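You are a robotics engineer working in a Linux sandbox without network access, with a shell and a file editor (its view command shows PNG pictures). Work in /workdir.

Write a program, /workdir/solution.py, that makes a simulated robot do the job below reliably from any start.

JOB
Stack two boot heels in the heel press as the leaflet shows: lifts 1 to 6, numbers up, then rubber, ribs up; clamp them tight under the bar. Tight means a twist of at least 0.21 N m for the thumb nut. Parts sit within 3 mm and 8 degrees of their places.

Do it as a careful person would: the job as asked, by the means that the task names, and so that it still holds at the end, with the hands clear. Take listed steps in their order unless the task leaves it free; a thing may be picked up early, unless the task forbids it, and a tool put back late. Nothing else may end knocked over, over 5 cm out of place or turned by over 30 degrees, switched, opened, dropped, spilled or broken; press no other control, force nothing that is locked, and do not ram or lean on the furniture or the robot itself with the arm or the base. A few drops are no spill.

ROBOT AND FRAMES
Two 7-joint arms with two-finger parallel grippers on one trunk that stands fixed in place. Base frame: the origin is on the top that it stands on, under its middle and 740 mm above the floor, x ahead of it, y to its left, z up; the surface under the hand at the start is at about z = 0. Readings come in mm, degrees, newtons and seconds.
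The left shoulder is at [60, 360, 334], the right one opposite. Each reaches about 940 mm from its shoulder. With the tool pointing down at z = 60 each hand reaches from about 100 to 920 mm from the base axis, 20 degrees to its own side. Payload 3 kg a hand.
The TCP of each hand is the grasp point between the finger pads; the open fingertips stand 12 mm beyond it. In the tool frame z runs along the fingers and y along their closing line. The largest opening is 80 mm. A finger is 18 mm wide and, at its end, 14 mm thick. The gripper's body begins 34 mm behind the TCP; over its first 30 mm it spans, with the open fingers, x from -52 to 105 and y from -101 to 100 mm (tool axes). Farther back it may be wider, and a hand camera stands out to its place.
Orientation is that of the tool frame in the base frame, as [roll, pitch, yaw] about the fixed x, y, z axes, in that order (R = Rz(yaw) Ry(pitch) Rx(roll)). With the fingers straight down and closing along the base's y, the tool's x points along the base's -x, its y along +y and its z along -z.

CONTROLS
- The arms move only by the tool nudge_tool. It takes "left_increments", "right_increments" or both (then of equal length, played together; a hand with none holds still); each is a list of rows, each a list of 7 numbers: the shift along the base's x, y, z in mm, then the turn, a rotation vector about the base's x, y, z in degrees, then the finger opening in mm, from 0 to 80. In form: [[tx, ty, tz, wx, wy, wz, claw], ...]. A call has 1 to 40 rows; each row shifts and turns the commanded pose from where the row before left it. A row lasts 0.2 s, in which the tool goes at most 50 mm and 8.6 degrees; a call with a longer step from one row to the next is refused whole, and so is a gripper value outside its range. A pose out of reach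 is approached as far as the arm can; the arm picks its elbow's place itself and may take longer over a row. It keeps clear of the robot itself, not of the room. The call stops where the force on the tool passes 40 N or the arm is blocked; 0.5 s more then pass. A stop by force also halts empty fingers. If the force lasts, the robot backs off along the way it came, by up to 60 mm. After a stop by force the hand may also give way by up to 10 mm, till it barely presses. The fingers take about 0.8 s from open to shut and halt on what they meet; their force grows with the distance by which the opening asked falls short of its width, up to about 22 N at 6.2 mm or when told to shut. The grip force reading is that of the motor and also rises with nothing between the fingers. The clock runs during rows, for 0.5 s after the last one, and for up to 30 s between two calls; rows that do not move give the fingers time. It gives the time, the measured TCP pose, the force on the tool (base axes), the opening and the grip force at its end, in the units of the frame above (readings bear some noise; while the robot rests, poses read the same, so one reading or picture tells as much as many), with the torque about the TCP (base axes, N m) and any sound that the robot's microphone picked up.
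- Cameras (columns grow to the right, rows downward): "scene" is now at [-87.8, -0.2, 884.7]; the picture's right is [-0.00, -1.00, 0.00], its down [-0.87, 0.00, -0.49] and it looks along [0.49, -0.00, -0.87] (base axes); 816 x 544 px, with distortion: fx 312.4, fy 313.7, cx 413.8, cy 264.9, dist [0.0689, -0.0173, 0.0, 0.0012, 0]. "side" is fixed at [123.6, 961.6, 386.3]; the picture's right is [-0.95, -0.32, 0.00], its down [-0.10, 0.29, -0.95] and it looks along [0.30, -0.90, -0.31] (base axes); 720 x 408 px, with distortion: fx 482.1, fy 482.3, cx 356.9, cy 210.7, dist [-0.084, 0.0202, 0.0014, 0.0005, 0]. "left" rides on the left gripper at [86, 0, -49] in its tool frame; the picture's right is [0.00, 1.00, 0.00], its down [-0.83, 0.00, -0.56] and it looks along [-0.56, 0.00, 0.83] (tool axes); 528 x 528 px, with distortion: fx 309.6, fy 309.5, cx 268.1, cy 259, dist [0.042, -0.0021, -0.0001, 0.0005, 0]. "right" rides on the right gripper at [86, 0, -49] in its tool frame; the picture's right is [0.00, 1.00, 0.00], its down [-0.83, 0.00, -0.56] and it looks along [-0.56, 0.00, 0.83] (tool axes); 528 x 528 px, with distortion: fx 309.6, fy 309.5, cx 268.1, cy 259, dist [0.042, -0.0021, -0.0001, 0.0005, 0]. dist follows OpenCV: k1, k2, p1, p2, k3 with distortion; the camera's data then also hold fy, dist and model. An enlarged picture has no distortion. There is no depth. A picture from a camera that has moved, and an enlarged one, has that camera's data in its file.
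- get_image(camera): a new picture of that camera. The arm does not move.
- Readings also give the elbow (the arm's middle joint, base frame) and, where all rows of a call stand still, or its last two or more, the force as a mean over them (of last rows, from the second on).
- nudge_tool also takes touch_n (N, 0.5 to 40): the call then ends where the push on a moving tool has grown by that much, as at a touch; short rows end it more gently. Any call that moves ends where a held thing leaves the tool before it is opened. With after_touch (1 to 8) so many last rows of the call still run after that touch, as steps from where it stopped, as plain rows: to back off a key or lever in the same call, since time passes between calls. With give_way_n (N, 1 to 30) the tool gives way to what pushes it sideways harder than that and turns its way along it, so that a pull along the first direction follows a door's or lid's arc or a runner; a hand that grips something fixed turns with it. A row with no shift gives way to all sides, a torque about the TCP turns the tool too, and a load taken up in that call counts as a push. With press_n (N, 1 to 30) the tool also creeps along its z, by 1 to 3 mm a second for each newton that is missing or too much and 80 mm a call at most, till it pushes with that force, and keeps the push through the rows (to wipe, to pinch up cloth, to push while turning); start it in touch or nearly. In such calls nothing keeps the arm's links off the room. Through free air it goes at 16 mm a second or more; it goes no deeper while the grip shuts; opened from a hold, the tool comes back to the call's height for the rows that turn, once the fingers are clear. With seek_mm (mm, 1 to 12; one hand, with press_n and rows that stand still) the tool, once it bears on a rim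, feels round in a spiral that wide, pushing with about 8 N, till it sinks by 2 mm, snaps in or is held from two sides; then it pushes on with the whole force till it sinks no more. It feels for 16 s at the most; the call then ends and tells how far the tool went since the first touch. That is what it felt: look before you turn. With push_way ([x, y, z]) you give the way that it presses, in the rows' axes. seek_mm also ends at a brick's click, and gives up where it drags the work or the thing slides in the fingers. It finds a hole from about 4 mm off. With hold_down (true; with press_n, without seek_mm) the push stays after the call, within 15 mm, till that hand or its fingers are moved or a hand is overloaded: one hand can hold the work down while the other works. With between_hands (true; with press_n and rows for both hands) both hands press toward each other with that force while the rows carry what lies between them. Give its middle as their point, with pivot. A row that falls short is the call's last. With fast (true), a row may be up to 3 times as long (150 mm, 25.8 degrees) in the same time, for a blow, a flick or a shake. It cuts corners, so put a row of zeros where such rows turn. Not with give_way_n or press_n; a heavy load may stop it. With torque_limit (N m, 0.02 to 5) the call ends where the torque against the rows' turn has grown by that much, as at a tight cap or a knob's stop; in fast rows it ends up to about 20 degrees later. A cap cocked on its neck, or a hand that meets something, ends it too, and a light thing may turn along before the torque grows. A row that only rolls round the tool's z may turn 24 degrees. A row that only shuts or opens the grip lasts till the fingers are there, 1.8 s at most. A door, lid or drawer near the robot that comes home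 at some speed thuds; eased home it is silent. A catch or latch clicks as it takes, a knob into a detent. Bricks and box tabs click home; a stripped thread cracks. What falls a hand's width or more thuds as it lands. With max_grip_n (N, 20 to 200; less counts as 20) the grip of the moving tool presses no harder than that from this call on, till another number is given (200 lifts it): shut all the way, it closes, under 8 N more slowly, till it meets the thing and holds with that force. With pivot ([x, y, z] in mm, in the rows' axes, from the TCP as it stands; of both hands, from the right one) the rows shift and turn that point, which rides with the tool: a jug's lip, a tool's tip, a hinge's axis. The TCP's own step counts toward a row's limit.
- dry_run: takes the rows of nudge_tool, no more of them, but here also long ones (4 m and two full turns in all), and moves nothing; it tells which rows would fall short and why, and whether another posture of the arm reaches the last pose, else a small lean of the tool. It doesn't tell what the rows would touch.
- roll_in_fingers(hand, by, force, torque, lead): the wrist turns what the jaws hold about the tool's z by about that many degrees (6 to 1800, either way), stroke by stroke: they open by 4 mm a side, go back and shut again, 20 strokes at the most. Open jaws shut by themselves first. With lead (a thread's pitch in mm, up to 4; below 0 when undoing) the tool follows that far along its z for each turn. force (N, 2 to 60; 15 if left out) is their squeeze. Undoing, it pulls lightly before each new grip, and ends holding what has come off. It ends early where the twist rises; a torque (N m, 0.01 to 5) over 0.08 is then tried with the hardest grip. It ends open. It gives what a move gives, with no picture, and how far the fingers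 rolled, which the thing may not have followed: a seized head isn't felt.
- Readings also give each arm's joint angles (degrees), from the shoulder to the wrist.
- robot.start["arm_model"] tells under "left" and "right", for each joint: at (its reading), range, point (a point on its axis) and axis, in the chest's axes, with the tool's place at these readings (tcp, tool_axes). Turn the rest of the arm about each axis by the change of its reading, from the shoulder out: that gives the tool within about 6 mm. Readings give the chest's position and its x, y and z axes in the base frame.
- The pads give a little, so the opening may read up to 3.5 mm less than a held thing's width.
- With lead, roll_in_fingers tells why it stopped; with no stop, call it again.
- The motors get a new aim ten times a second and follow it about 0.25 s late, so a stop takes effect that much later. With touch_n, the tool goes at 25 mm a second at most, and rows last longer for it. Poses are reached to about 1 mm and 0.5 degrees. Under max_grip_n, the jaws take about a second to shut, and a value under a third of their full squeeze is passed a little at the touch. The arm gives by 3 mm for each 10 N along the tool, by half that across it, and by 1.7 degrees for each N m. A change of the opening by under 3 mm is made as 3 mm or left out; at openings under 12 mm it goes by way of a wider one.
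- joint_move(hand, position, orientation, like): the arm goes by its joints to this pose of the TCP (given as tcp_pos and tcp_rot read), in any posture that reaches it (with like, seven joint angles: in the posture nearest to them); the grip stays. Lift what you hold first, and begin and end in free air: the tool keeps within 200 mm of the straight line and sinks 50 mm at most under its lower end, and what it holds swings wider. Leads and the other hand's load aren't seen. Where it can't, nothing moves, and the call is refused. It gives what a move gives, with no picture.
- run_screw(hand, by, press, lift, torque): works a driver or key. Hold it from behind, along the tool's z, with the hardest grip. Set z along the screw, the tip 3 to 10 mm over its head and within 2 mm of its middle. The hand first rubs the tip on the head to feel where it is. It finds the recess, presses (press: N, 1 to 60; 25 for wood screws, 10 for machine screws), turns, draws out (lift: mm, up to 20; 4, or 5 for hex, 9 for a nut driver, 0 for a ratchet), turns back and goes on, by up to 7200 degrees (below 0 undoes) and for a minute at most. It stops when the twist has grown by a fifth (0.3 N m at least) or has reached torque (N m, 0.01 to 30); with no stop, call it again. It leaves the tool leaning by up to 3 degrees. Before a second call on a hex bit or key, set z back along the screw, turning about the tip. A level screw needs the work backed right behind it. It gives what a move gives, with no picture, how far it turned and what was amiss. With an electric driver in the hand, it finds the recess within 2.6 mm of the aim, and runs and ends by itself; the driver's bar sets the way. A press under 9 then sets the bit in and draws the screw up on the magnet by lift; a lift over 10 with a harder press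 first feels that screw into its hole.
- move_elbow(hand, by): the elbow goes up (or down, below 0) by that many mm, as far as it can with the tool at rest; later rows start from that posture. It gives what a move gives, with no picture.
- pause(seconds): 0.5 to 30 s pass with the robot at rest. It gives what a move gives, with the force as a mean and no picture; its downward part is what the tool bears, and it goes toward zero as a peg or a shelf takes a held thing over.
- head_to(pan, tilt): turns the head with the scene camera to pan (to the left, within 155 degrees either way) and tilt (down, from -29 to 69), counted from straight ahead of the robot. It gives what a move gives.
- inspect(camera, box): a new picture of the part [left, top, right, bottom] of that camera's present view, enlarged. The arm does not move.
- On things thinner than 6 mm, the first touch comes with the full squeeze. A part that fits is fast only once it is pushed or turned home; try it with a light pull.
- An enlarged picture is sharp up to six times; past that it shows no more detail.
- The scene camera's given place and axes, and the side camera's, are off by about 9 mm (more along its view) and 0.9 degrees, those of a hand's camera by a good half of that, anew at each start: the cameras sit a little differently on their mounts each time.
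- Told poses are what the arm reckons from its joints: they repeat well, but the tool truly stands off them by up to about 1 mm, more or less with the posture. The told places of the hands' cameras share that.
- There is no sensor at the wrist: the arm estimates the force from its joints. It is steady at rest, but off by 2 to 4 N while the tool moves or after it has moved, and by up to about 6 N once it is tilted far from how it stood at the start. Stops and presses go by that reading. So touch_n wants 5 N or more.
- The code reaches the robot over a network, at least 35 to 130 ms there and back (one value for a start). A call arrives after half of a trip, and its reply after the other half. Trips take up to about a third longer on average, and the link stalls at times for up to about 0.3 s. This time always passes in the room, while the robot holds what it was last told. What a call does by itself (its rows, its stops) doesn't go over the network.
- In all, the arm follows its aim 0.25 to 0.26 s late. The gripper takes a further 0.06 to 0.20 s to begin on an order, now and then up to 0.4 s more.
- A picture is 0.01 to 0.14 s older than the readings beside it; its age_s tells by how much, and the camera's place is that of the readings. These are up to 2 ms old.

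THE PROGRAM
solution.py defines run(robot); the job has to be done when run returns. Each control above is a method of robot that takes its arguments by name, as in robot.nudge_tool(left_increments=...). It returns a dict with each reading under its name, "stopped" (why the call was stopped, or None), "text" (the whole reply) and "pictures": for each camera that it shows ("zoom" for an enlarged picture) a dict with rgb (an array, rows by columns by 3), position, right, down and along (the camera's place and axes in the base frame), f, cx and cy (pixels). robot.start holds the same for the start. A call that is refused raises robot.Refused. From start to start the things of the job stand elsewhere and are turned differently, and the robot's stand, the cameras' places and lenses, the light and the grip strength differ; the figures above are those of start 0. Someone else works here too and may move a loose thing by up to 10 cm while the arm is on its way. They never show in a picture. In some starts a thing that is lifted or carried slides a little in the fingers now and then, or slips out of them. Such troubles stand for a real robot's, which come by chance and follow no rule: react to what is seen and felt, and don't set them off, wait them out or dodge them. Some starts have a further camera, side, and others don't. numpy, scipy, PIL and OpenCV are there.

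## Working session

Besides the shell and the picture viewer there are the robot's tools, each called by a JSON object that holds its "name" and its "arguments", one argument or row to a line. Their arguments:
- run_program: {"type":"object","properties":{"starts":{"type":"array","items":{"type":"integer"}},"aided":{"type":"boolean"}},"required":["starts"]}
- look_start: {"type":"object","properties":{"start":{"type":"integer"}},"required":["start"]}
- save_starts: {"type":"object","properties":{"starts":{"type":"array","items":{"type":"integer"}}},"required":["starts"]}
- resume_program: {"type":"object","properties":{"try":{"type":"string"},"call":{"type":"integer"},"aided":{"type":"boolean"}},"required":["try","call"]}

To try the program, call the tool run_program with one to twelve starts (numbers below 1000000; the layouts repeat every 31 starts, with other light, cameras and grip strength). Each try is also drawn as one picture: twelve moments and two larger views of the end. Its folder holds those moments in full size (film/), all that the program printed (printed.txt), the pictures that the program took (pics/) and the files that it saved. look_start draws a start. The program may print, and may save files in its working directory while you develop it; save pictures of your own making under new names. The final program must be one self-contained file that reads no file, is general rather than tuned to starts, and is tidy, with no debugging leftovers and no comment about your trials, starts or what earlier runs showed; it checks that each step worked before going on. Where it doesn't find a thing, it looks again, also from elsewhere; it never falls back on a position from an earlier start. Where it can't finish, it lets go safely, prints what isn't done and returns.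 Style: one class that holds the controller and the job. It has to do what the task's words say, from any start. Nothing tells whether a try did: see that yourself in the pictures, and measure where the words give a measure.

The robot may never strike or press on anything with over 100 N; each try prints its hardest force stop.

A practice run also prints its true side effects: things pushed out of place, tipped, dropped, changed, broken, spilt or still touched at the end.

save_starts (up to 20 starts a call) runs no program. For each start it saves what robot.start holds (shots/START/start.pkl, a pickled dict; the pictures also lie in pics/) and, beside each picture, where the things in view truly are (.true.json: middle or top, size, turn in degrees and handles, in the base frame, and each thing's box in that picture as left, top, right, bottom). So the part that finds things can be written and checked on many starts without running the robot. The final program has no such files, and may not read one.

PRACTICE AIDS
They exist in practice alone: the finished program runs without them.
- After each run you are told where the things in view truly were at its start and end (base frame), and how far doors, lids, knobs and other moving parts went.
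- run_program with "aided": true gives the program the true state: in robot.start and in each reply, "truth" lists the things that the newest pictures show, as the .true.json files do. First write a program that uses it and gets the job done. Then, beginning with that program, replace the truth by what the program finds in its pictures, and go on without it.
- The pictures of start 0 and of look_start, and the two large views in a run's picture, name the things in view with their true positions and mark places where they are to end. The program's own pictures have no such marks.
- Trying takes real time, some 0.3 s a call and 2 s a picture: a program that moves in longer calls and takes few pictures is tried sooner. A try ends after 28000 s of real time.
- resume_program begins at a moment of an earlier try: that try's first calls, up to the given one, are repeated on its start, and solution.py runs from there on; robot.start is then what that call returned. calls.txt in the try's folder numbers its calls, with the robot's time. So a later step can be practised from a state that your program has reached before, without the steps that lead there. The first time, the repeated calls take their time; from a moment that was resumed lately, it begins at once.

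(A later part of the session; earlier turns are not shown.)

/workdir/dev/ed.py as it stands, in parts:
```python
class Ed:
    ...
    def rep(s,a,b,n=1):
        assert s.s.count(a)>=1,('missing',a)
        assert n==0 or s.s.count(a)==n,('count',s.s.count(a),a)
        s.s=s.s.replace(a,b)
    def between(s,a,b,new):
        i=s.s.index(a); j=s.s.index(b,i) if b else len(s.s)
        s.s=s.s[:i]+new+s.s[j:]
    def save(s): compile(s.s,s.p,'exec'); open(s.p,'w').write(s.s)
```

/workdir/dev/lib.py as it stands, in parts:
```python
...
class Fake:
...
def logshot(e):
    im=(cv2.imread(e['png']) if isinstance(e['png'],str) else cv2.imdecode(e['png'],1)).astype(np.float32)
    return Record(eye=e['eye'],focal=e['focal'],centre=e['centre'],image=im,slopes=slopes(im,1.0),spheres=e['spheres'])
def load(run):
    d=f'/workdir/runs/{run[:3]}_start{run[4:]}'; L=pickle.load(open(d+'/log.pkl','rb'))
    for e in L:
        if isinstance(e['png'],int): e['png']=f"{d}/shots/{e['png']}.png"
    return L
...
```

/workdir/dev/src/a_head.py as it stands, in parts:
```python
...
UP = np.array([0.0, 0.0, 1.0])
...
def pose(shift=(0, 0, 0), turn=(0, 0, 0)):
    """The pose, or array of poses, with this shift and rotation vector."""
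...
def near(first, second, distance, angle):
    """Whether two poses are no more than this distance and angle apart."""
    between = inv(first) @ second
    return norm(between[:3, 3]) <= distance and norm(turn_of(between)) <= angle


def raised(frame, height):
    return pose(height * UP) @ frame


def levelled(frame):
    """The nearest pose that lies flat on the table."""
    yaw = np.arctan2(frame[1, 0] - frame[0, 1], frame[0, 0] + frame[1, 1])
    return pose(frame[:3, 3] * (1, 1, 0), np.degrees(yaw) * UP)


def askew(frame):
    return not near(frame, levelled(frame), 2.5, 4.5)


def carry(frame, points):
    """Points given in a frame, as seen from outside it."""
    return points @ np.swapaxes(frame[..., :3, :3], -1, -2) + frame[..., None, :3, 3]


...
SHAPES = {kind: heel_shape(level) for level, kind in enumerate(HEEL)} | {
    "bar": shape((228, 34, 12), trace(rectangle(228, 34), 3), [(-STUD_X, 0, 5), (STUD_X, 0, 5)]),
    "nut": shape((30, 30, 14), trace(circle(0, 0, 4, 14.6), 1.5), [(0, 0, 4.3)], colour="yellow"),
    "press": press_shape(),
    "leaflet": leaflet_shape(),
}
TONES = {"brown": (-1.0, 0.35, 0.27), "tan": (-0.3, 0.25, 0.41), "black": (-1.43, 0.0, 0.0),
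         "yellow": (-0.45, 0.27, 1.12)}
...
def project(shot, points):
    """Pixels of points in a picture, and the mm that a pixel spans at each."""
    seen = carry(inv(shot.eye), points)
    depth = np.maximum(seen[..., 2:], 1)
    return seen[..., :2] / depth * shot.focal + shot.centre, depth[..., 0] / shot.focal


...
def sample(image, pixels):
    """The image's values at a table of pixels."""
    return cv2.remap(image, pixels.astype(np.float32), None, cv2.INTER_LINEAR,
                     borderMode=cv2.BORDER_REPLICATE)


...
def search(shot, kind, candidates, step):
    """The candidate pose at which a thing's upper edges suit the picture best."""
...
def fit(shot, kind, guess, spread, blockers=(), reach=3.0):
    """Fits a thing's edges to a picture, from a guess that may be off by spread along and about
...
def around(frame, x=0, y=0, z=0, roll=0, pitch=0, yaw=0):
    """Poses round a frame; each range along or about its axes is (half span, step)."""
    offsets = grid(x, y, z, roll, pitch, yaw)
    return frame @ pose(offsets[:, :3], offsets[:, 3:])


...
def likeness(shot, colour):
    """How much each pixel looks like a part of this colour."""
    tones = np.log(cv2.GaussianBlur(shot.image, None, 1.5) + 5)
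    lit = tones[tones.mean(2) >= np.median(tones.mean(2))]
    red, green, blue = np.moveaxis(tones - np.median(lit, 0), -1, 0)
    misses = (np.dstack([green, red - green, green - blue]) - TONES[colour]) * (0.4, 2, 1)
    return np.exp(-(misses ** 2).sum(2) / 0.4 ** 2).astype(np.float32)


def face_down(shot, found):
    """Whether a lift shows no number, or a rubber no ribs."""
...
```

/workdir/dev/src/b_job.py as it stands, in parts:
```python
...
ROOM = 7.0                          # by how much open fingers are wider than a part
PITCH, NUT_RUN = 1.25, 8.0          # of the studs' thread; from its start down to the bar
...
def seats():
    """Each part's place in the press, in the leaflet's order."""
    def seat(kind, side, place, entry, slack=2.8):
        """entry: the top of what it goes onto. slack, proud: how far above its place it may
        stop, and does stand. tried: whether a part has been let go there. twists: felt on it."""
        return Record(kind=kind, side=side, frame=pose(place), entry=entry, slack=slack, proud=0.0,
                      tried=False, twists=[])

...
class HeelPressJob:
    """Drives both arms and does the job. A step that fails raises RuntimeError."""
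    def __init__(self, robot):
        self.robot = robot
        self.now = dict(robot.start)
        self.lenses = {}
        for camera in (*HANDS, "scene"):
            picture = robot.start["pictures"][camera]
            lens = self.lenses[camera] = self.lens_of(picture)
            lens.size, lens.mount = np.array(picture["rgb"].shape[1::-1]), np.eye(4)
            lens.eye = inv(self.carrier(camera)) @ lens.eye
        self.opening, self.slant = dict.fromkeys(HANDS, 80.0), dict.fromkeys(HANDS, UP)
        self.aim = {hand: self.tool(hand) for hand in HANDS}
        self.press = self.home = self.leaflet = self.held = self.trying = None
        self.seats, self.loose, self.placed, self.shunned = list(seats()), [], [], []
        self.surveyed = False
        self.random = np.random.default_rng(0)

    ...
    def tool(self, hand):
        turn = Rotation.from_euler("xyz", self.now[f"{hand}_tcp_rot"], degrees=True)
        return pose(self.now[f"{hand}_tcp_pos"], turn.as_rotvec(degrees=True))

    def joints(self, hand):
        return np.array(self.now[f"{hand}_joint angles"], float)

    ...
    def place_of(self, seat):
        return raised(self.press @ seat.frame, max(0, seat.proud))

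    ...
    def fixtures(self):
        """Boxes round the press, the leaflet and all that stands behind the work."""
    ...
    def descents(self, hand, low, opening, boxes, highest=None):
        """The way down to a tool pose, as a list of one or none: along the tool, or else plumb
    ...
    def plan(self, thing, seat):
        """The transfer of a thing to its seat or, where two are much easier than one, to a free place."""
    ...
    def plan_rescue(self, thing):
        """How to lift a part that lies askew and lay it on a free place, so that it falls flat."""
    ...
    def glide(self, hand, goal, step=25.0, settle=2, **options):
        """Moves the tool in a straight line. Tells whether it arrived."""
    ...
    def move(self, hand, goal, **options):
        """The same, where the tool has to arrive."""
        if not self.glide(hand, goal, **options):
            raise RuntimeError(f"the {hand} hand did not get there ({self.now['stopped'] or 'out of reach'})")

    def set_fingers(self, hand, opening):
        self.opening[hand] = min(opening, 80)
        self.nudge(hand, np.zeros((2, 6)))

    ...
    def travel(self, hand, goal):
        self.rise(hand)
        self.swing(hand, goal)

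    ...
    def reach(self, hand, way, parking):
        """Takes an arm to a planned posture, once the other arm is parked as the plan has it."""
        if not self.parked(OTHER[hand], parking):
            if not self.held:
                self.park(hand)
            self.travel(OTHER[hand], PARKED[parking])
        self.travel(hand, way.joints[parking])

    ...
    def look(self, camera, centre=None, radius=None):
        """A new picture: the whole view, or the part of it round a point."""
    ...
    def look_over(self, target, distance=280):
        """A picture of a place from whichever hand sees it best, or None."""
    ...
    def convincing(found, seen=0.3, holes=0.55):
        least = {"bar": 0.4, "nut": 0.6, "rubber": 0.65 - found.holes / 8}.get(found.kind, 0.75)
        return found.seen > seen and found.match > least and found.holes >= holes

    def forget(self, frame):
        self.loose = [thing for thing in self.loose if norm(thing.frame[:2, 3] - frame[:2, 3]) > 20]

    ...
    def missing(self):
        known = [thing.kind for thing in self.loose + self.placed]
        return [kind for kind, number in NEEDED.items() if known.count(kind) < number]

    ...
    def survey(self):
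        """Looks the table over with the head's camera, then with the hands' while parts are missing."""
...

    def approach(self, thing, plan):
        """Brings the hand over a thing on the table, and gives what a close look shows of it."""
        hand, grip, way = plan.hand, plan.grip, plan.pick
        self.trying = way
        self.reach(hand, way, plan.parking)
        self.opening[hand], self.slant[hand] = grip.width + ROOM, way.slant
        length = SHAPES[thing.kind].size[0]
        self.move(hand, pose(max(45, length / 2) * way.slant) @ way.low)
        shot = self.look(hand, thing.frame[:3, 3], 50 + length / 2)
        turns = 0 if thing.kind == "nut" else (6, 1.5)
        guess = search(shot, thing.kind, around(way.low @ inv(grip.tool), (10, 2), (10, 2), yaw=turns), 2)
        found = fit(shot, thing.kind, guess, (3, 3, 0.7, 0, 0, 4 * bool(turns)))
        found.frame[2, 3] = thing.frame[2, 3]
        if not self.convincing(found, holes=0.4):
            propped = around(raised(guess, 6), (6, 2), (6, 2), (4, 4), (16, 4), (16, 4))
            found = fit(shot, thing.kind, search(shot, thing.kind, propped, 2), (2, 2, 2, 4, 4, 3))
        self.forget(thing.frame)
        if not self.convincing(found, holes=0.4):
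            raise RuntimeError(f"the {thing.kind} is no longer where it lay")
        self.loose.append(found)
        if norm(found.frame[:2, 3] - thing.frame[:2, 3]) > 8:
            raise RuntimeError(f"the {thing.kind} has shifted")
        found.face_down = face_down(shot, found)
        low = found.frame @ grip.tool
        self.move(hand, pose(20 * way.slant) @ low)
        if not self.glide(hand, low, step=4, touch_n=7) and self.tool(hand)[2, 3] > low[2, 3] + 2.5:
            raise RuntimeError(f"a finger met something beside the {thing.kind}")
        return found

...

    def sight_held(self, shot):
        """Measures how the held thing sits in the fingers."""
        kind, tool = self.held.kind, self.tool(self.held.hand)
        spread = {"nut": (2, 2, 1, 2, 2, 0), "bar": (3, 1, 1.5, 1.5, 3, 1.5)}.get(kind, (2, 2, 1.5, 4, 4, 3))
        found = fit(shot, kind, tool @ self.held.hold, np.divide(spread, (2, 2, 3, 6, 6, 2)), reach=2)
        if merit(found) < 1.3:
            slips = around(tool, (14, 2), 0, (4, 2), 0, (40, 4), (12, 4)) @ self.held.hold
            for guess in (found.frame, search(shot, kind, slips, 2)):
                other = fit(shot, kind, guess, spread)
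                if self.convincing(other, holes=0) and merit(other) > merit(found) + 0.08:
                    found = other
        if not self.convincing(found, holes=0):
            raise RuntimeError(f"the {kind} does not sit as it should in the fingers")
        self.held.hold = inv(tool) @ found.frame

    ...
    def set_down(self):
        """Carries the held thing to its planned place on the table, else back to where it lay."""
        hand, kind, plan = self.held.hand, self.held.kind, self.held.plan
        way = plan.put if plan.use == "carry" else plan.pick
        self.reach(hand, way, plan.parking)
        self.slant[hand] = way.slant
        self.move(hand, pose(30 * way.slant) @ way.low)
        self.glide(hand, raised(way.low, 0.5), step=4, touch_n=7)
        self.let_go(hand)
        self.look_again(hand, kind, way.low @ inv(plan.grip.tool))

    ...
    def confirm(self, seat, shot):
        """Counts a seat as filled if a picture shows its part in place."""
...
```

```bash
cd /workdir/dev; sed -n 860,1127p src/b_job.py; cat src/z_dev.py; cat lib.py
```

```text
            if not near(tool, raised(way.low, height - target[2, 3]), 12, 12):
                raise RuntimeError(f"the {seat.kind} or the press has shifted")
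            return tool

        def height():
            return (self.tool(hand) @ self.held.hold)[2, 3]

        self.trying = way
        self.travel(hand, way.joints[plan.parking])
        self.nudge(hand, np.zeros((1, 6)))
        self.sight_both(hand)
        for attempt in range(4):
            self.move(hand, tool_for(seat.entry + 10))
            shot = self.look(hand)
            self.sight_held(shot)
            self.update_press(shot, (1, 1, 0.5, 0, 0, 0.3))
            target[:2, 3] += ASIDE(attempt) #DEV
            self.move(hand, tool_for(seat.entry + 4), step=3)
            self.glide(hand, tool_for(bottom), step=2, touch_n=7)
            if attempt and height() > seat.entry - 5:
                self.nudge(hand, np.zeros((2, 6)), press_n=8, seek_mm=3, push_way=[0, 0, -1])
                say("seek", self.now["text"][:300]) #DEV
                self.aim[hand] = self.tool(hand)
            if low_enough < height() < seat.entry - 2:
                self.glide(hand, raised(self.aim[hand], bottom - height()), step=2, touch_n=10)
            found = fit(self.look(hand), seat.kind, self.tool(hand) @ self.held.hold, np.full(6, 0.5),
                        self.posts(), reach=1)
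            say("thread", (inv(self.press @ target) @ self.tool(hand) @ self.held.hold)[:3, 3], found.match, way.stop) #DEV
            if height() <= low_enough and self.convincing(found, holes=0):
                seat.tried = True
                if seat.kind == "nut":
                    seat.proud = min(NUT_RUN, height() - bottom + 2)
                return
        raise RuntimeError(f"the {seat.kind} does not go on")

    def cramped(self, bar, seat):
        """Whether no hand gets the bar into the press with a grip near its middle."""
        ways = self.access_to_seat(bar, seat)
        return not any(ways(hand, rank) for hand in HANDS
                       for rank, grip in enumerate(GRIPS["bar"]) if grip.tool[0, 3] < 40)

    def make_room(self):
        """Draws the press a little away from the nearer arm's base, by the stud at its far end."""
        base = min((solid.frame for solid in ARM_BASES), key=lambda base: norm((base - self.press)[:2, 3]))
        stud = max((raised(self.press @ seat.frame, -22) for seat in self.seats[-2:]),
                   key=lambda stud: norm((stud - base)[:2, 3]))
        ways = self.access(Record(kind="nut"), stud, 0)
        plan = self.transfer(GRIPS["nut"], ways, ways)
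        if plan.cost == np.inf:
            raise RuntimeError("the press stands too close to an arm's base")
        hand, low, away = plan.hand, plan.pick.low, (stud - base)[:3, 3] * (1, 1, 0)
        self.trying = plan.pick
        self.reach(hand, plan.pick, plan.parking)
        self.set_fingers(hand, plan.grip.width)
        if not self.glide(hand, low, step=4, touch_n=7):
            raise RuntimeError("a finger met something beside the stud")
        self.set_fingers(hand, 0)
        self.glide(hand, pose(18 * away / norm(away)) @ low, step=2, touch_n=20)
        self.set_fingers(hand, plan.grip.width)
        self.rise(hand)
        if not self.check_press():
            raise RuntimeError("the press is out of sight")

    def update_press(self, shot, spread=(2, 2, 1, 0, 0, 1), span=0):
        """Takes the press's pose from a picture. Tells whether that shows it."""
        seen = self.sight_press(shot, self.press, span, spread)
        if seen is not None:
            self.press = seen
        return seen is not None

    def confirm(self, seat, shot):
        """Counts a seat as filled if a picture shows its part in place."""
        self.placed.append(seat)
        self.update_press(shot)
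        found = fit(shot, seat.kind, self.place_of(seat), (1, 1, 2, 2, 2, 2 * (seat.kind != "nut")), reach=2)
        off = inv(self.place_of(seat)) @ found.frame
        say("seated", seat.kind, off[:3, 3], turn_of(off), found.match, found.holes) #DEV
        if self.convincing(found, holes=0) and norm(off[:2, 3]) < 3 and near(off, np.eye(4), 5.5, 6):
            return True
        self.placed.pop()
        return False

    def fill(self, seat):
        """Fetches the part for a seat and puts it there, or at least where it is easier to take.
        Tells whether it is in its seat."""
        middle = self.place_of(seat)[:3, 3]
        if seat.tried and (shot := self.look_over(middle, 220)) and self.confirm(seat, shot):
            return True
        if seat.kind in self.missing() or not self.surveyed:
            self.survey()
        things = [thing for thing in self.loose if thing.kind == seat.kind]
        if not things or seat.tried and seat.kind in self.missing():
            raise RuntimeError(f"the {seat.kind} is not to be seen")
        thing = max(things, key=lambda thing: seat.side * (inv(self.press) @ thing.frame)[0, 3])
        while seat.kind == "bar" and self.cramped(thing, seat) and norm((self.press - self.home)[:2, 3]) < 22:
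            self.make_room()
            say("room", self.press[:2, 3], turn_of(self.press)) #DEV
        plan = self.plan(thing, seat)
        say("plan", seat.kind, seat.side, thing.frame[:2, 3], plan.hand, plan.cost, plan.parking, "direct" if plan.use == "seat" else plan.use, plan.put.low[:2, 3].round(), turn_of(plan.grip.tool @ inv(POINT_DOWN)).round(), plan.grip.tool[:2, 3].round()) #DEV
        found = self.approach(thing, plan)
        if plan.grip.width and not self.close_on(found.kind, found.frame, plan):
            raise RuntimeError(f"the fingers did not close on the {found.kind}")
        self.forget(found.frame)
        if plan.use == "slide":
            self.slide(found, plan)
        elif found.face_down:
            self.turn_over()
        elif plan.use == "carry":
            self.set_down(plan.put)
        else:
            self.thread(seat, plan)
            self.let_go(plan.hand)
            return self.confirm(seat, self.look(plan.hand, self.press[:3, 3] + middle * UP, 140))
        return False

    # ------------------------------------------------------------------------ the nuts

    def nut_offset(self, hand, seat, tool):
        """How far beside a tool pose the nut is seen to stand: the press may creep under the strokes."""
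        place = self.place_of(seat)
        shot = self.look(hand, place[:3, 3], 55)
        found = fit(shot, "nut", search(shot, "nut", around(place, (8, 1), (8, 1)), 1), (2, 2, 1, 0, 0, 0))
        if not self.convincing(found, holes=0):
            raise RuntimeError("the nut is not on its stud")
        say("nut", (inv(place) @ found.frame)[:3, 3], seat.proud) #DEV
        self.press = pose((found.frame - place)[:3, 3] * (1, 1, 0)) @ self.press
        return (found.frame - tool)[:3, 3] * (1, 1, 0)

    def room_to_turn(self, hand, drop, sweep):
        """How far the hand, once lower by drop, can turn clockwise without the arm changing posture."""
        wrist = self.joints(hand)[6]
        sweep = int(min(sweep, JOINT_HIGH[6] - wrist if hand == "right" else wrist - JOINT_LOW[6]))
        opening = self.opening[hand]
        rows = [[0, 0, -drop, 0, 0, 0, opening]] + [[0, 0, 0, 0, 0, -5, opening]] * (sweep // 5)
        short = re.search(r"fall short: row (\d+)", self.call("dry_run", **{f"{hand}_increments": rows})["text"])
        return 5 * (int(short[1]) - 3) if short else sweep

    def stroke(self, hand, angle, width):
        """Grips the nut, turns it clockwise and opens again. Gives the twist that it took."""
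        start = self.aim[hand]
        self.set_fingers(hand, 0)
        if self.width(hand) < width - 4:
            raise RuntimeError("the fingers did not close on the nut")
        self.move(hand, pose(start[:3, 3], -angle * UP) @ pose(-start[:3, 3]) @ start, settle=0)
        loaded = self.now[f"{hand}_wrist_torque"][2]
        self.set_fingers(hand, width + ROOM)
        return loaded - self.now[f"{hand}_wrist_torque"][2]

    @staticmethod
    def tight_strokes(seat):
        return sum(twist > TIGHT + 0.02 for twist in seat.twists)

    def screw(self, seat, height):
        """Turns a nut down to a height over the bar, counted by turns, or till it has twice felt tight."""
        plan = self.plan_strokes(seat)
        hand, width, self.trying = plan.way.hand, plan.grip.width, plan.way
        self.reach(hand, plan.way, plan.parking)
        self.set_fingers(hand, width + ROOM)
        self.update_press(self.look(hand))
        start = raised(plan.way.low, 2)
        sweep = self.room_to_turn(hand, float(self.aim[hand][2, 3] - start[2, 3]), plan.sweep)
        say("strokes", seat.side, hand, plan.cost, plan.sweep, sweep, turn_of(plan.grip.tool @ inv(POINT_DOWN)).round()) #DEV
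        if sweep < 15:
            raise RuntimeError("the arm has no room to turn the nut")
        start = pose(self.nut_offset(hand, seat, start)) @ start
        self.move(hand, raised(start, 25))
        if not self.glide(hand, start, step=4, touch_n=7):
            raise RuntimeError("a finger met something beside the nut")
        enough, angle = self.tight_strokes(seat) + 2, min(sweep, 30)
        while seat.proud > height and self.tight_strokes(seat) < enough:
            if len(seat.twists) % 4 == 0 and norm(offset := self.nut_offset(hand, seat, start)) > 2:
                start = pose(offset) @ start
            self.move(hand, start)
            if seat.proud > 1.7:
                angle = sweep
            elif angle > 45 or self.tight_strokes(seat) + 2 == enough or seat.twists[-1] < TIGHT:
                angle = min(sweep, 45) * self.random.uniform(0.5, 1)
            seat.twists.append(self.stroke(hand, angle, width))
            seat.proud -= angle / 360 * PITCH
            say("twist", seat.side, round(angle), seat.twists[-1], seat.proud) #DEV
        self.rise(hand)
        return True

    def clamp(self):
        """Screws the nuts down by turns, as one alone would tip the bar, till both are tight."""
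        nuts = self.seats[-2:]
        for _ in range(8):
            for seat in nuts:
                self.persist(self.screw, seat, min(1.2, seat.proud - 0.8))
            if min(map(self.tight_strokes, nuts)) >= 4:
                return
        if min(max(seat.twists) for seat in nuts) < TIGHT:
            raise RuntimeError("a nut does not come tight")

    # ------------------------------------------------------------------------ the whole job

    def prepare(self):
        """Gets the arms out of the way and finds everything."""
        for hand in HANDS:
            x, _, z = self.tool(hand)[:3, 3]
            self.glide(hand, raised(self.aim[hand], max(0, 390 - z)), touch_n=15)
            self.glide(hand, pose((min(0, 440 - x), 0, 0)) @ self.aim[hand], touch_n=15)
        for hand in HANDS:
            self.park(hand)
        from_head = self.find_press()
        self.find_leaflet()
        self.calibrate(from_head)
        self.find_leaflet()
        self.home = self.press
        return True

    def recover(self):
        """Frees the hands after a mishap; a held part goes back to where it lay."""
        self.shunned += [self.trying] if self.trying else []
        self.trying, self.surveyed = None, False
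        for hand in HANDS:
            self.aim[hand] = self.tool(hand)
            if self.opening[hand] == 0 and not self.held:
                self.let_go(hand)
            self.rise(hand)
        if self.held:
            self.set_down()

    def persist(self, step, *arguments):
        """Repeats a step until it tells that it is done."""
        trouble = None
        for _ in range(14):
            try:
                if trouble:
                    self.recover()
                trouble = None
                if step(*arguments):
                    return
            except (RuntimeError, self.robot.Refused) as error:
                trouble = str(error)
                print(f"Trying again: {trouble}.")
                say("TROUBLE", trouble) #DEV
        raise RuntimeError(trouble or "a part does not stay in its place")

    def withdraw(self):
        """Leaves both hands empty and clear of the work."""
        self.recover()
        for hand in HANDS:
            self.park(hand)
        return True

    def run(self):
        try:
            if self.leaflet is not None: self.prepare = lambda: True #DEV
            self.persist(self.prepare)
            for seat in self.seats:
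                if any(seat is other for other in self.placed): continue #DEV
                checkpoint(self) #DEV
                self.persist(self.fill, seat)
            checkpoint(self) #DEV
            self.clamp()
            print("Both heels are stacked and clamped.")
        except RuntimeError as trouble:
            undone = [seat.kind for seat in self.seats[len(self.placed):]]
            print(f"Giving up: {trouble}. Not done: {', '.join(undone + ['tightening'])}.")
        try:
            self.persist(self.withdraw)
        except RuntimeError as trouble:
            print(f"The hands could not be withdrawn: {trouble}.")


def run(robot):
    HeelPressJob(robot).run()


# ============================================================================ development only
import resource, pickle, time, traceback, base64, os
np.set_printoptions(precision=2, suppress=True, linewidth=200)
LOG, NOTES, COUNT = [], [], [0]
def say(*a):
    with open("notes.txt", "a") as f: f.write(f"[{COUNT[0]}] " + " ".join(f"{x:.2f}" if isinstance(x, float) else str(x) for x in a) + "\n")
def ASIDE(attempt): return 0
def checkpoint(job):
    state = {k: v for k, v in job.__dict__.items() if k not in ("robot", "now", "prepare")}
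    state["now"] = {k: v for k, v in job.now.items() if k not in ("pictures", "text", "truth")}
    pickle.dump((COUNT[0], state), open(f"state_{len(job.placed):02d}.pkl", "wb"))
    say("checkpoint", len(job.placed))
_fit = fit
def fit(shot, kind, guess, spread, blockers=(), reach=3.0):
    f = _fit(shot, kind, guess, spread, blockers, reach)
    d = inv(guess) @ f.frame
    LOG[shot.index]["fits"].append(dict(kind=kind, guess=guess.copy(), spread=spread, frame=f.frame.copy(), seen=f.seen, match=f.match, holes=f.holes, blockers=blockers))
    say(f"  fit#{shot.index} {kind} at", f.frame[:3, 3].round(1), "d", np.r_[d[:3, 3], turn_of(d)].round(1), f"seen {f.seen:.2f} match {f.match:.2f} holes {f.holes:.2f}")
    return f
_look = HeelPressJob.look
def look(self, camera, centre=None, radius=None):
    shot = _look(self, camera, centre, radius); shot.index = len(LOG)
    LOG.append(dict(call=COUNT[0], cam=camera, eye=shot.eye, focal=shot.focal, centre=shot.centre, spheres=shot.spheres, fits=[],
                    png=len(LOG), state={k: v for k, v in self.now.items() if k not in ("pictures", "text", "truth")}))
    os.makedirs("shots", exist_ok=True); cv2.imwrite(f"shots/{shot.index}.png", shot.image.astype(np.uint8)); pickle.dump(LOG, open("log.pkl", "wb"))
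    return shot
HeelPressJob.look = look
class Spy:
    def __init__(self, robot):
        self.robot, self.start, self.Refused = robot, robot.start, robot.Refused
    def __getattr__(self, name):
        def go(**k):
            COUNT[0] += 1
            try:
                r = getattr(self.robot, name)(**k)
            except self.Refused as e:
                say("  REFUSED", name, np.round(k.get("like", 0)), str(e)[:200]); raise
            if name not in ("inspect", "dry_run", "get_image"):
                h = k.get("hand") or ("left" if "left_increments" in k else "right")
                extra = np.round(np.subtract(r[h + "_joint angles"], k["like"])) if "like" in k else ""
                say("   ", name[:5], h[0], f"t{r['time']:.0f}", np.round(r[h + "_tcp_pos"], 1), "q", np.round(r[h + "_joint angles"]).astype(int), extra, "F", np.round(r[h + "_contact_force"], 1), "w", r[h + "_gripper_width"], r["stopped"] or "",
                    *[f"{x}: {r[x]}" for x in r if "sound" in x or "heard" in x])
            return r
        return go
def run(robot):
    t = time.time()
    try:
        if RESUME:
            job = HeelPressJob.__new__(HeelPressJob)
            COUNT[0], state = pickle.loads(base64.b64decode(RESUME)); job.__dict__.update(state)
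            job.robot = Spy(robot); job.now.update(robot.start)
        else:
            job = HeelPressJob(Spy(robot))
        (EXPERIMENT or HeelPressJob.run)(job)
        print("placed", len(job.placed))
    except Exception:
        print(traceback.format_exc()[-900:])
    finally:
        pickle.dump(LOG, open("log.pkl", "wb"))
        print("calls", COUNT[0], "pictures", len(LOG), "real", round(time.time() - t), "cpu", round(time.process_time()), "MB", resource.getrusage(resource.RUSAGE_SELF).ru_maxrss >> 10)
EXPERIMENT = None
import sys,pickle,time,json,glob
exec(compile(open('/workdir/dev/src/a_head.py').read()+open('/workdir/dev/src/b_job.py').read(),'/workdir/dev/main.py','exec'))
from mont import mont
np.set_printoptions(precision=2,suppress=True,linewidth=170)
def tool_of(st,h):
    T=np.eye(4); T[:3,:3]=Rotation.from_euler('xyz',st[h+'_tcp_rot'],degrees=True).as_matrix(); T[:3,3]=st[h+'_tcp_pos']; return T
def mkshot(e,mount=np.eye(4)):
    p=e['pic']; st=e['state']; eye=np.eye(4); eye[:3]=np.c_[p['right'],p['down'],p['along'],p['position']]
    U,_,V=np.linalg.svd(eye[:3,:3]); eye[:3,:3]=U@V
    eye=eye@mount; S=[]
    for h in HANDS:
        g=gripper_spheres(st[h+'_gripper_width'])
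        if h==e['cam']: g=g[len(HAND_SPHERES):]; S.append(np.c_[carry(tool_of(st,h),g[:,1:4]),g[:,4]])
        else: g=np.r_[ARM_SPHERES,g]; S.append(np.c_[arm_spheres(h,np.array(st[h+'_joint angles']),g),g[:,4]])
    im=p['rgb'].astype(np.float32)
    return Record(eye=eye,focal=p['f'],centre=np.array([p['cx'],p['cy']]),image=im,slopes=slopes(im,1.0),spheres=np.concatenate(S))
def xyy(T): return np.r_[T[:3,3],turn_of(T)]
def draw(shot,items,k=2,blockers=(),gain=1.5):
    im=cv2.resize(np.clip(shot.image*gain,0,255).astype(np.uint8),None,fx=k,fy=k,interpolation=cv2.INTER_CUBIC)
    for kind,T in items:
        l,s=edges(kind,carry(inv(T),shot.eye[None,:3,3])); P=carry(T,l[:,0]); v=visible(shot,P,blockers); uv=project(shot,P)[0]
        for q,so,vi in zip(uv,s,v):
            if abs(q).max()<3000: cv2.circle(im,tuple(np.round(((q+.5)*k-.5)*16).astype(int)),16,[(255,0,0),(255,255,0),(0,255,255),(255,0,255)][so] if vi else (0,0,255),-1,cv2.LINE_AA,4)
    return im

def truth(s):
    out=[]
    for f in sorted(glob.glob(f'/workdir/shots/{s}/pics/*.true.json')):
      for t in json.load(open(f))['things']:
        n=t['name']; k={'heel press':'press','rubber top piece':'rubber','clamp bar':'bar','thumb nut':'nut'}.get(n)
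        if n=='heel lift': k=HEEL[round((62-t['size'][1])/3)]
        T=pose((*t['centre'][:2],0),(0,0,t['yaw']))
        if k and not any(k==a and norm(T-b)<5 for a,b in out): out.append((k,T))
    return out
class Fake:
    class Refused(Exception): pass
    def __init__(s,n): s.start=pickle.load(open(f'/workdir/shots/{n}/start.pkl','rb'))
def say(*a): pass
def logshot(e):
    im=(cv2.imread(e['png']) if isinstance(e['png'],str) else cv2.imdecode(e['png'],1)).astype(np.float32)
    return Record(eye=e['eye'],focal=e['focal'],centre=e['centre'],image=im,slopes=slopes(im,1.0),spheres=e['spheres'])
def load(run):
    d=f'/workdir/runs/{run[:3]}_start{run[4:]}'; L=pickle.load(open(d+'/log.pkl','rb'))
    for e in L:
        if isinstance(e['png'],int): e['png']=f"{d}/shots/{e['png']}.png"
    return L
def ASIDE(a): return 0
```

```bash
cd /workdir/dev; cat show2.py build.py ed.py e15.py; cat > t.py <<'E'
from lib import *
L=load('037_46')
for i in range(96,130): print(i,L[i]['cam'],L[i]['call'],L[i]['eye'][:3,3].round(),L[i]['eye'][:3,2].round(2),round(L[i]['focal']))
E
python3 t.py; python3 show2.py 3 520 037_46:102,103,104,108,109,110 plain
```

```text
"""show2.py cols size RUN:idx,idx ... [plain]"""
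from lib import *
cols,size=int(sys.argv[1]),int(sys.argv[2]); plain='plain' in sys.argv; ims=[]; names=[]
for a in sys.argv[3:]:
    if ':' not in a: continue
    r,ix=a.split(':'); L=load(r)
    for i in map(int,ix.split(',')):
        s=logshot(L[i]); last={}
        for f in L[i]['fits']: last[f['kind']]=f['frame']
        ims.append(draw(s,[] if plain else list(last.items()),k=1 if size<600 else 2,gain=min(2,200/np.percentile(s.image,90)))); names.append(f'{r[4:]}:{i}')
mont(ims,'/tmp/m.png',cols,size,names)
"""build.py final | dev [state.pkl|-] [experiment.py]"""
import sys,base64,pickle
s=open('/workdir/dev/src/a_head.py').read()+open('/workdir/dev/src/b_job.py').read()
if sys.argv[1]=='final':
    s=''.join(l for l in s.splitlines(True) if not l.rstrip().endswith('#DEV'))
else:
    s+=open('/workdir/dev/src/z_dev.py').read()
    st=sys.argv[2] if len(sys.argv)>2 and sys.argv[2]!='-' else None
    s+=f"RESUME = {base64.b64encode(open(st,'rb').read())!r}\n" if st else "RESUME = None\n"
    if st: print('resume at call',pickle.load(open(st,'rb'))[0])
    if len(sys.argv)>3: s+=open(sys.argv[3]).read()
compile(s,'x','exec'); open('/workdir/solution.py','w').write(s)
class Ed:
    def __init__(s,p): s.p='/workdir/dev/src/'+p; s.s=open(s.p).read()
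    def rep(s,a,b,n=1):
        assert s.s.count(a)>=1,('missing',a)
        assert n==0 or s.s.count(a)==n,('count',s.s.count(a),a)
        s.s=s.s.replace(a,b)
    def between(s,a,b,new):
        i=s.s.index(a); j=s.s.index(b,i) if b else len(s.s)
        s.s=s.s[:i]+new+s.s[j:]
    def save(s): compile(s.s,s.p,'exec'); open(s.p,'w').write(s.s)
def rss():
def EXPERIMENT(job):
    print('rss0',rss())
    job.persist(job.prepare); print('prepared',rss())
    for i in range(12): job.robot.inspect(camera='scene',box=[100,100,400,300])
    print('12 raw',rss())
    job.survey(); print('survey',rss())
    job.survey(); print('survey',rss())
    def room(t): return gaps(job.fixtures()+job.things(t), t.frame[None,None,:3,3],0)[0]
    thing=max([t for t in job.loose if t.kind.startswith('lift') and t.frame[0,3]>280 and t.frame[1,3]<50],key=room)
    print(thing.kind,thing.frame[:2,3],room(thing))
    sign=1
    for lean,op,F in ((-20,7,8),(0,7,8),(20,7,8),(35,7,8),(42,7,8),(50,7,8),(50,7,15),(50,0,8),(35,0,8)):
        best=None
        for yaw in range(0,360,30):
            g=dab(thing.kind,yaw,lean)
            for hand in HANDS:
                for w in job.descents(hand,thing.frame@g.tool,7,job.fixtures()+job.things(thing)):
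                    if best is None or w.costs.min()<best.cost: best=Record(hand=hand,grip=g,pick=w,cost=w.costs.min(),parking=w.costs.argmin())
        g=best.grip; hand=best.hand
        found=job.approach(thing,best)
        d=found.frame[:3,:3]@g.tool[:3,0]*(1,1,0); d=d/norm(d)*12*sign; sign=-sign
        o={"press_n":F,"push_way":[0,0,-1]}
        if op==0: job.set_fingers(hand,0)
        job.glide(hand,job.aim[hand],settle=5,**o)
        job.glide(hand,pose(d)@job.aim[hand],step=4,**o)
        job.glide(hand,raised(job.aim[hand],8)); job.look_again(hand,thing.kind,found.frame)
        thing=min([t for t in job.loose if t.kind==thing.kind],key=lambda t:norm((t.frame-found.frame)[:2,3]))
        print(lean,op,F,hand,'asked',d[:2].round(1),'moved',(thing.frame-found.frame)[:2,3].round(1),'rss',rss())
96 scene 336 [-88.  13. 857.] [ 0.41  0.07 -0.91] 346
97 left 339 [290. 423. 286.] [ 0.08  0.01 -1.  ] 446
98 right 344 [153. 269. 299.] [ 0.08  0.   -1.  ] 446
99 left 350 [ 150. -217.  287.] [ 0.09  0.01 -1.  ] 446
100 left 353 [155. -42. 286.] [ 0.07 -0.05 -1.  ] 446
101 left 356 [155. 118. 286.] [ 0.07 -0.05 -1.  ] 444
102 left 359 [ 295. -203.  286.] [ 0.07 -0.05 -1.  ] 446
103 left 362 [295. -42. 287.] [ 0.06 -0.05 -1.  ] 447
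104 left 365 [295. 118. 286.] [ 0.07 -0.05 -1.  ] 446
105 left 368 [290. 263. 286.] [ 0.08  0.01 -1.  ] 446
106 left 371 [ 430. -217.  286.] [ 0.08  0.01 -1.  ] 446
107 left 374 [435. -42. 287.] [ 0.07 -0.05 -1.  ] 447
108 left 377 [435. 117. 287.] [ 0.07 -0.05 -1.  ] 446
109 left 380 [429. 263. 286.] [ 0.09  0.01 -1.  ] 444
110 left 383 [430. 423. 286.] [ 0.09  0.01 -1.  ] 446
111 left 386 [207. 119. 306.] [ 0.06 -0.05 -1.  ] 446
112 scene 389 [-88.  13. 857.] [ 0.41  0.07 -0.91] 1237
113 scene 390 [-88.  13. 857.] [ 0.41  0.07 -0.91] 1260
114 scene 391 [-88.  13. 857.] [ 0.41  0.07 -0.91] 1285
115 scene 392 [-88.  13. 857.] [ 0.41  0.07 -0.91] 1361
116 scene 393 [-88.  13. 857.] [ 0.41  0.07 -0.91] 1385
117 scene 394 [-88.  13. 857.] [ 0.41  0.07 -0.91] 1418
118 scene 395 [-88.  13. 857.] [ 0.41  0.07 -0.91] 346
119 left 398 [290. 421. 287.] [ 0.08  0.01 -1.  ] 447
120 right 403 [153. 266. 299.] [ 0.08  0.   -1.  ] 447
121 left 409 [ 150. -219.  286.] [ 0.08  0.01 -1.  ] 446
122 left 412 [154. -44. 286.] [ 0.07 -0.05 -1.  ] 446
123 left 415 [155. 115. 287.] [ 0.06 -0.05 -1.  ] 447
124 left 418 [ 295. -205.  287.] [ 0.06 -0.05 -1.  ] 447
125 left 421 [295. -45. 287.] [ 0.06 -0.05 -1.  ] 446
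126 left 424 [295. 116. 286.] [ 0.06 -0.05 -1.  ] 446
127 left 427 [290. 261. 286.] [ 0.08  0.01 -1.  ] 446
128 left 430 [ 430. -219.  287.] [ 0.08  0.01 -1.  ] 447
129 left 433 [435. -45. 286.] [ 0.07 -0.05 -1.  ] 446
```

View /tmp/m.png

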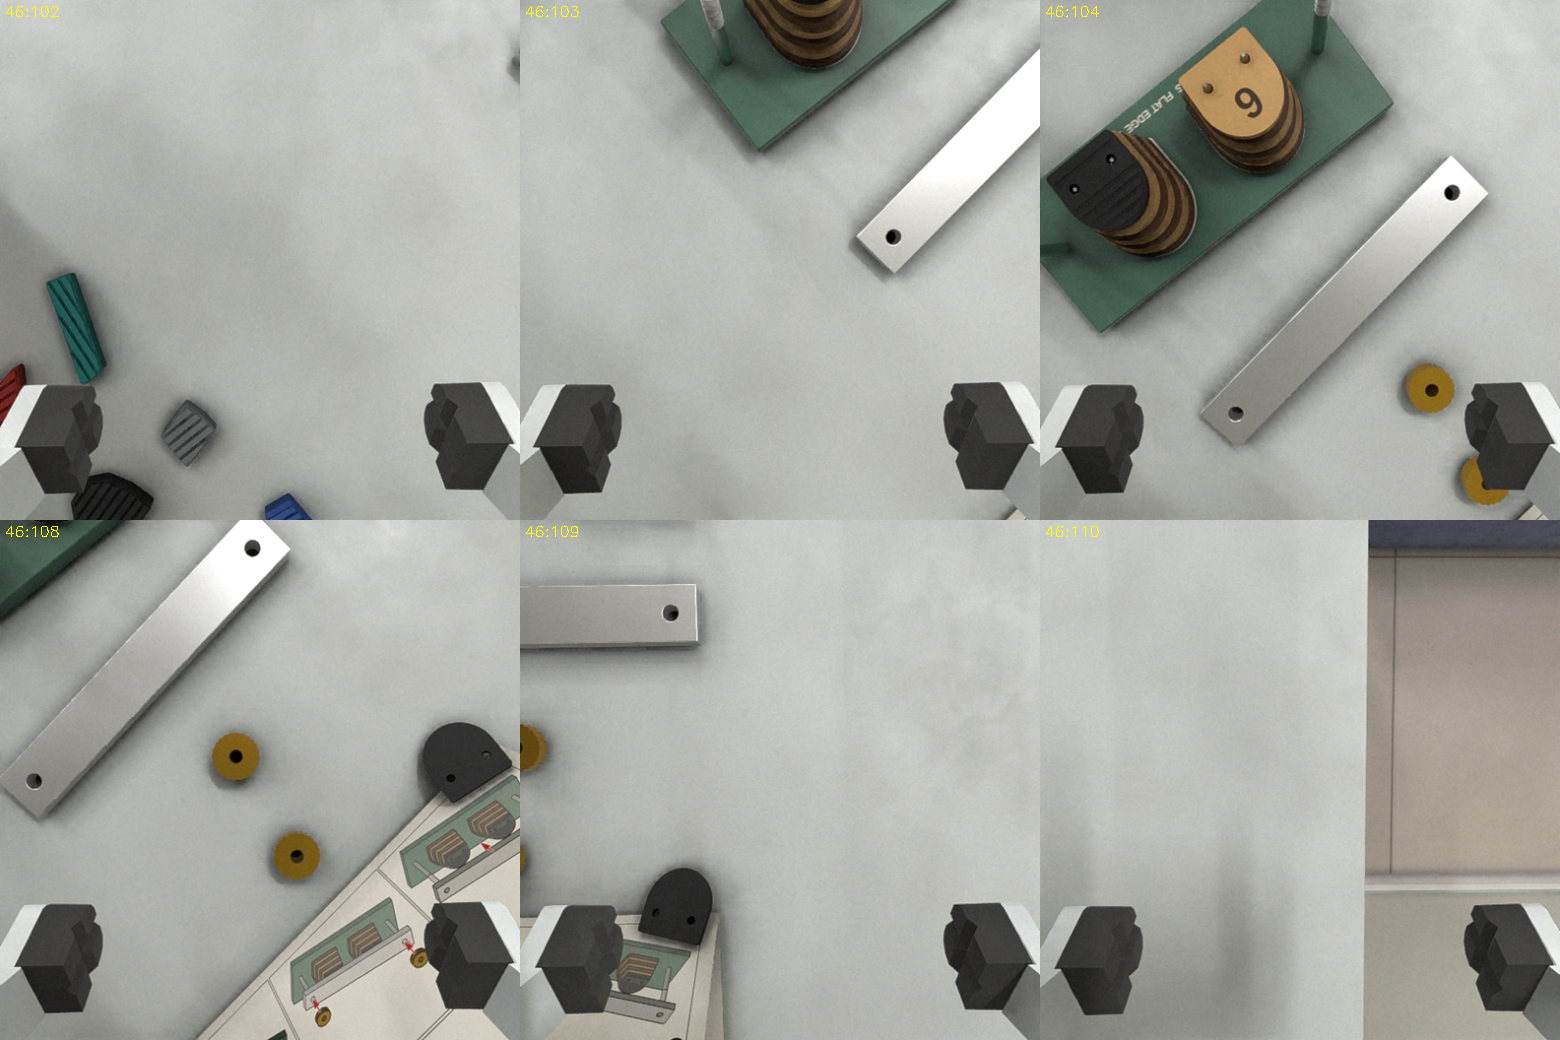

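```bash
cd /workdir/dev; cat > ed1.py <<'E'
from ed import Ed
e=Ed('b_job.py')
e.rep("""        return Record(kind=kind, side=side, frame=pose(place), entry=entry, slack=slack, proud=0.0,
                      tried=False, twists=[])""","""        return Record(kind=kind, side=side, frame=pose(place), entry=entry, slack=slack,
                      proud=NUT_RUN * (kind == "nut"), tried=False, twists=[])""")
e.rep("tried: whether a part has been let go there.","tried: whether a part has set out for it.")
e.rep("self.press = self.home = self.leaflet = self.held = self.trying = None","self.press = self.home = self.leaflet = self.held = self.trying = self.mishap = None")
e.between("    def approach(self, thing, plan):","    def sight_held(self, shot):",'''    def sight_loose(self, shot, kind, expected):
        """How a loose thing lies, flat or askew, as a close picture shows it; None if it is gone."""
        turns = 0 if kind == "nut" else (6, 1.5)
        guess = search(shot, kind, around(expected, (10, 2), (10, 2), yaw=turns), 2)
        flat = fit(shot, kind, levelled(guess), (3, 3, 0.7, 0, 0, 4 * bool(turns)))
        flat.frame[2, 3] = 0
        if self.convincing(flat, holes=0.4) and not askew(expected):
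            return flat
        propped = around(raised(guess, 0 if askew(expected) else 6), (6, 2), (6, 2), (4, 4), (16, 4), (16, 4))
        found = fit(shot, kind, search(shot, kind, propped, 2), (2, 2, 2, 4, 4, 3 * bool(turns)))
        if self.convincing(found, holes=0.4 * (not askew(expected))):
            found.frame = found.frame if askew(found.frame) else levelled(found.frame)
            return found
        return None

    def approach(self, thing, plan):
        """Brings the fingers down round a loose thing, and gives what a close look shows of it."""
        hand, grip, way = plan.hand, plan.grip, plan.pick
        self.trying = way
        self.reach(hand, way, plan.parking)
        self.opening[hand], self.slant[hand] = grip.width + ROOM, way.slant
        length, expected = SHAPES[thing.kind].size[0], way.low @ inv(grip.tool)
        self.move(hand, pose(max(45, length / 2) * way.slant) @ way.low)
        shot = self.look(hand, thing.frame[:3, 3], 50 + length / 2)
        found = self.sight_loose(shot, thing.kind, expected)
        self.forget(thing.frame)
        if not found:
            raise RuntimeError(f"the {thing.kind} is no longer where it lay")
        self.loose.append(found)
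        if not near(found.frame, expected, 8, 12) or askew(found.frame) != askew(expected):
            raise RuntimeError(f"the {thing.kind} has shifted")
        found.face_down = not askew(found.frame) and face_down(shot, found)
        low = raised(found.frame @ grip.tool, way.stop)
        self.move(hand, pose(20 * way.slant) @ low)
        shortfall = 6 - way.stop if askew(found.frame) else 0
        if not self.glide(hand, low, step=4, touch_n=7) and self.tool(hand)[2, 3] > low[2, 3] + 2.5 + shortfall:
            raise RuntimeError(f"a finger met something beside the {thing.kind}")
        if any(plumb.costs[plan.parking] < way.costs[plan.parking] + 2
               for plumb in self.descents(hand, low, self.opening[hand], self.fixtures(), 0)):
            self.slant[hand] = UP
        return found

    def close_on(self, kind, frame, plan):
        """Shuts the fingers on a thing at a pose. Tells whether they hold it."""
        hand, width = plan.hand, plan.grip.width
        self.set_fingers(hand, 0)
        holding = 0.85 * width < self.width(hand) < width + 4
        if holding:
            self.held = Record(kind=kind, hand=hand, width=width, plan=plan, hold=inv(self.tool(hand)) @ frame)
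        return holding

''')
e.rep("self.glide(hand, raised(way.low, 0.5), step=4, touch_n=7)","self.glide(hand, raised(way.low, way.stop + 0.5), step=4, touch_n=7)")
e.rep("self.move(hand, pose(30 * way.slant) @ way.low)","self.move(hand, pose((way.stop + 30) * way.slant) @ way.low)")
e.rep("""        self.trying = way
        self.travel(hand, way.joints[plan.parking])""","""        self.trying, seat.tried = way, True
        self.travel(hand, way.joints[plan.parking])""")
e.rep("""                seat.tried = True
                if seat.kind""","""                if seat.kind""")
e.between("        middle = self.place_of(seat)[:3, 3]\n        if seat.tried","        while seat.kind == \"bar\"",'''        middle = self.place_of(seat)[:3, 3]
        if seat.tried and seat.kind in self.missing():
            if (shot := self.look_over(middle, 220)) and self.confirm(seat, shot):
                return True
        if seat.kind in self.missing() or not self.surveyed:
            self.survey(seat.kind)
        things = [thing for thing in self.loose if thing.kind == seat.kind]
        if not things or seat.tried and seat.kind in self.missing():
            raise RuntimeError(f"the {seat.kind} is not to be seen")
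        thing = max(things, key=lambda thing: (askew(thing.frame), seat.side * (inv(self.press) @ thing.frame)[0, 3]))
''')
e.rep("plan = self.plan(thing, seat)\n","plan = self.plan_rescue(thing) if askew(thing.frame) else self.plan(thing, seat)\n")
e.rep("self.set_down(plan.put)","self.set_down()")
e.save()
E
python3 ed1.py
cat > t.py <<'E'
# false confirms: is an empty seat ever taken for a filled one?
from lib import *
import os
job=HeelPressJob(Fake(0))
worst=[]
for run in ('037_42','037_55','037_66','037_75'):
    L=load(run); d=f'/workdir/runs/{run[:3]}_start{run[4:]}'
    for n in range(0,17):
        f=f'{d}/state_{n:02d}.pkl'
        if not os.path.exists(f): continue
        c,st=pickle.load(open(f,'rb'))
        e=[e for e in L if e['call']<=c and e['cam']!='scene'][-1]
        job.__dict__.update(st); job.held=None
        shot=logshot(e)
        for seat in job.seats[n:n+2]:
            fr=job.place_of(seat) if seat.kind!='nut' else raised(job.press@seat.frame,8)
            found = fit(shot, seat.kind, fr, (1, 1, 2, 2, 2, 2 * (seat.kind != "nut")), reach=2)
            off=inv(fr)@found.frame
            ok=job.convincing(found,holes=0) and norm(off[:2, 3]) < 3 and near(off, np.eye(4), 5.5, 6)
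            if found.seen>0.3: worst.append((round(found.match,2),round(found.holes,2),run,n,seat.kind,ok,off[2,3].round(1)))
for w in sorted(worst)[::-1][:14]: print(w)
print(len(worst))
E
python3 t.py
```

```text
(np.float64(1.0), np.float64(0.81), '037_75', 12, 'rubber', np.True_, np.float64(3.9))
(np.float64(1.0), np.float64(0.81), '037_42', 12, 'rubber', np.True_, np.float64(3.5))
(np.float64(1.0), np.float64(0.77), '037_75', 8, 'lift 5', np.True_, np.float64(2.5))
(np.float64(1.0), np.float64(0.73), '037_42', 8, 'lift 5', np.True_, np.float64(3.5))
(np.float64(1.0), np.float64(0.73), '037_42', 7, 'lift 5', np.True_, np.float64(1.8))
(np.float64(1.0), np.float64(0.69), '037_66', 7, 'lift 5', np.True_, np.float64(2.6))
(np.float64(1.0), np.float64(0.69), '037_55', 7, 'lift 5', np.True_, np.float64(1.4))
(np.float64(1.0), np.float64(0.65), '037_75', 7, 'lift 5', np.True_, np.float64(1.9))
(np.float64(1.0), np.float64(0.65), '037_75', 4, 'lift 3', np.True_, np.float64(2.0))
(np.float64(1.0), np.float64(0.65), '037_66', 8, 'lift 5', np.True_, np.float64(2.7))
(np.float64(1.0), np.float64(0.62), '037_75', 3, 'lift 3', np.True_, np.float64(1.6))
(np.float64(1.0), np.float64(0.62), '037_55', 12, 'rubber', np.True_, np.float64(4.5))
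(np.float64(1.0), np.float64(0.54), '037_55', 6, 'lift 4', np.True_, np.float64(5.0))
(np.float64(1.0), np.float64(0.5), '037_55', 8, 'lift 5', np.True_, np.float64(3.3))
124
```

```bash
cd /workdir/dev; cat > t.py <<'E'
from lib import *
import os,collections
job=HeelPressJob(Fake(0))
R=collections.defaultdict(list)
for d in sorted(glob.glob('/workdir/runs/03[57]_start*')):
    run=d.split('/')[-1].replace('start','')
    try: L=load(run)
    except Exception: continue
    for n in range(1,18):
        f=f'{d}/state_{n:02d}.pkl'
        if not os.path.exists(f): continue
        c,st=pickle.load(open(f,'rb'))
        e=[e for e in L if e['call']<=c and e['cam']!='scene'][-1]
        job.__dict__.update(st); job.held=None
        shot=logshot(e); seat=job.seats[n-1]; m=SHAPES[seat.kind]
        if not m.colour: continue
        P=carry(job.place_of(seat),m.rim[:,0]*(0.75,0.75,0)+m.size*UP)
        px=project(shot,P[None])[0]
        for col in TONES: R[m.colour,col].append(np.median(sample(likeness(shot,col),px)))
for k,v in R.items(): print(k,len(v),np.percentile(v,[0,5,50,95,100]).round(2))
E
python3 t.py
```

```text
('brown', 'brown') 49 [0.82 0.85 0.94 0.98 0.98]
('brown', 'tan') 49 [0.28 0.31 0.45 0.52 0.58]
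('brown', 'black') 49 [0.02 0.02 0.05 0.07 0.08]
('brown', 'yellow') 49 [0.   0.   0.   0.01 0.01]
('tan', 'brown') 48 [0.01 0.11 0.47 0.66 0.97]
('tan', 'tan') 48 [0.07 0.22 0.97 0.99 0.99]
('tan', 'black') 48 [0.   0.02 0.03 0.09 0.14]
('tan', 'yellow') 48 [0.   0.   0.04 0.05 0.62]
('black', 'brown') 13 [0.01 0.02 0.03 0.03 0.03]
('black', 'tan') 13 [0.01 0.01 0.02 0.03 0.03]
('black', 'black') 13 [0.94 0.94 0.96 0.99 0.99]
('black', 'yellow') 13 [0. 0. 0. 0. 0.]
('yellow', 'brown') 12 [0.   0.   0.01 0.03 0.03]
('yellow', 'tan') 12 [0.01 0.01 0.03 0.15 0.16]
('yellow', 'black') 12 [0. 0. 0. 0. 0.]
('yellow', 'yellow') 12 [0.51 0.52 0.81 0.98 0.99]
```

```bash
cd /workdir/dev; python3 - <<'E'
from ed import Ed
e=Ed('a_head.py')
e.rep("""    lit = tones[tones.mean(2) >= np.median(tones.mean(2))]
    red, green, blue = np.moveaxis""","""    lit = tones[tones[..., 2] >= np.percentile(tones[..., 2], 85)]
    red, green, blue = np.moveaxis""")
e.save()
E
python3 t.py
```

```text
('brown', 'brown') 49 [0.79 0.86 0.92 0.97 0.99]
('brown', 'tan') 49 [0.2  0.25 0.37 0.45 0.47]
('brown', 'black') 49 [0.02 0.02 0.05 0.07 0.08]
('brown', 'yellow') 49 [0.   0.   0.   0.01 0.01]
('tan', 'brown') 48 [0.01 0.13 0.55 0.7  0.97]
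('tan', 'tan') 48 [0.06 0.22 0.94 0.99 0.99]
('tan', 'black') 48 [0.   0.02 0.03 0.1  0.15]
('tan', 'yellow') 48 [0.   0.   0.04 0.05 0.67]
('black', 'brown') 13 [0.02 0.02 0.02 0.03 0.03]
('black', 'tan') 13 [0.01 0.01 0.01 0.02 0.02]
('black', 'black') 13 [0.86 0.86 0.95 0.99 0.99]
('black', 'yellow') 13 [0. 0. 0. 0. 0.]
('yellow', 'brown') 12 [0.   0.   0.01 0.03 0.03]
('yellow', 'tan') 12 [0.   0.   0.03 0.15 0.15]
('yellow', 'black') 12 [0. 0. 0. 0. 0.]
('yellow', 'yellow') 12 [0.45 0.47 0.75 0.97 0.97]
```

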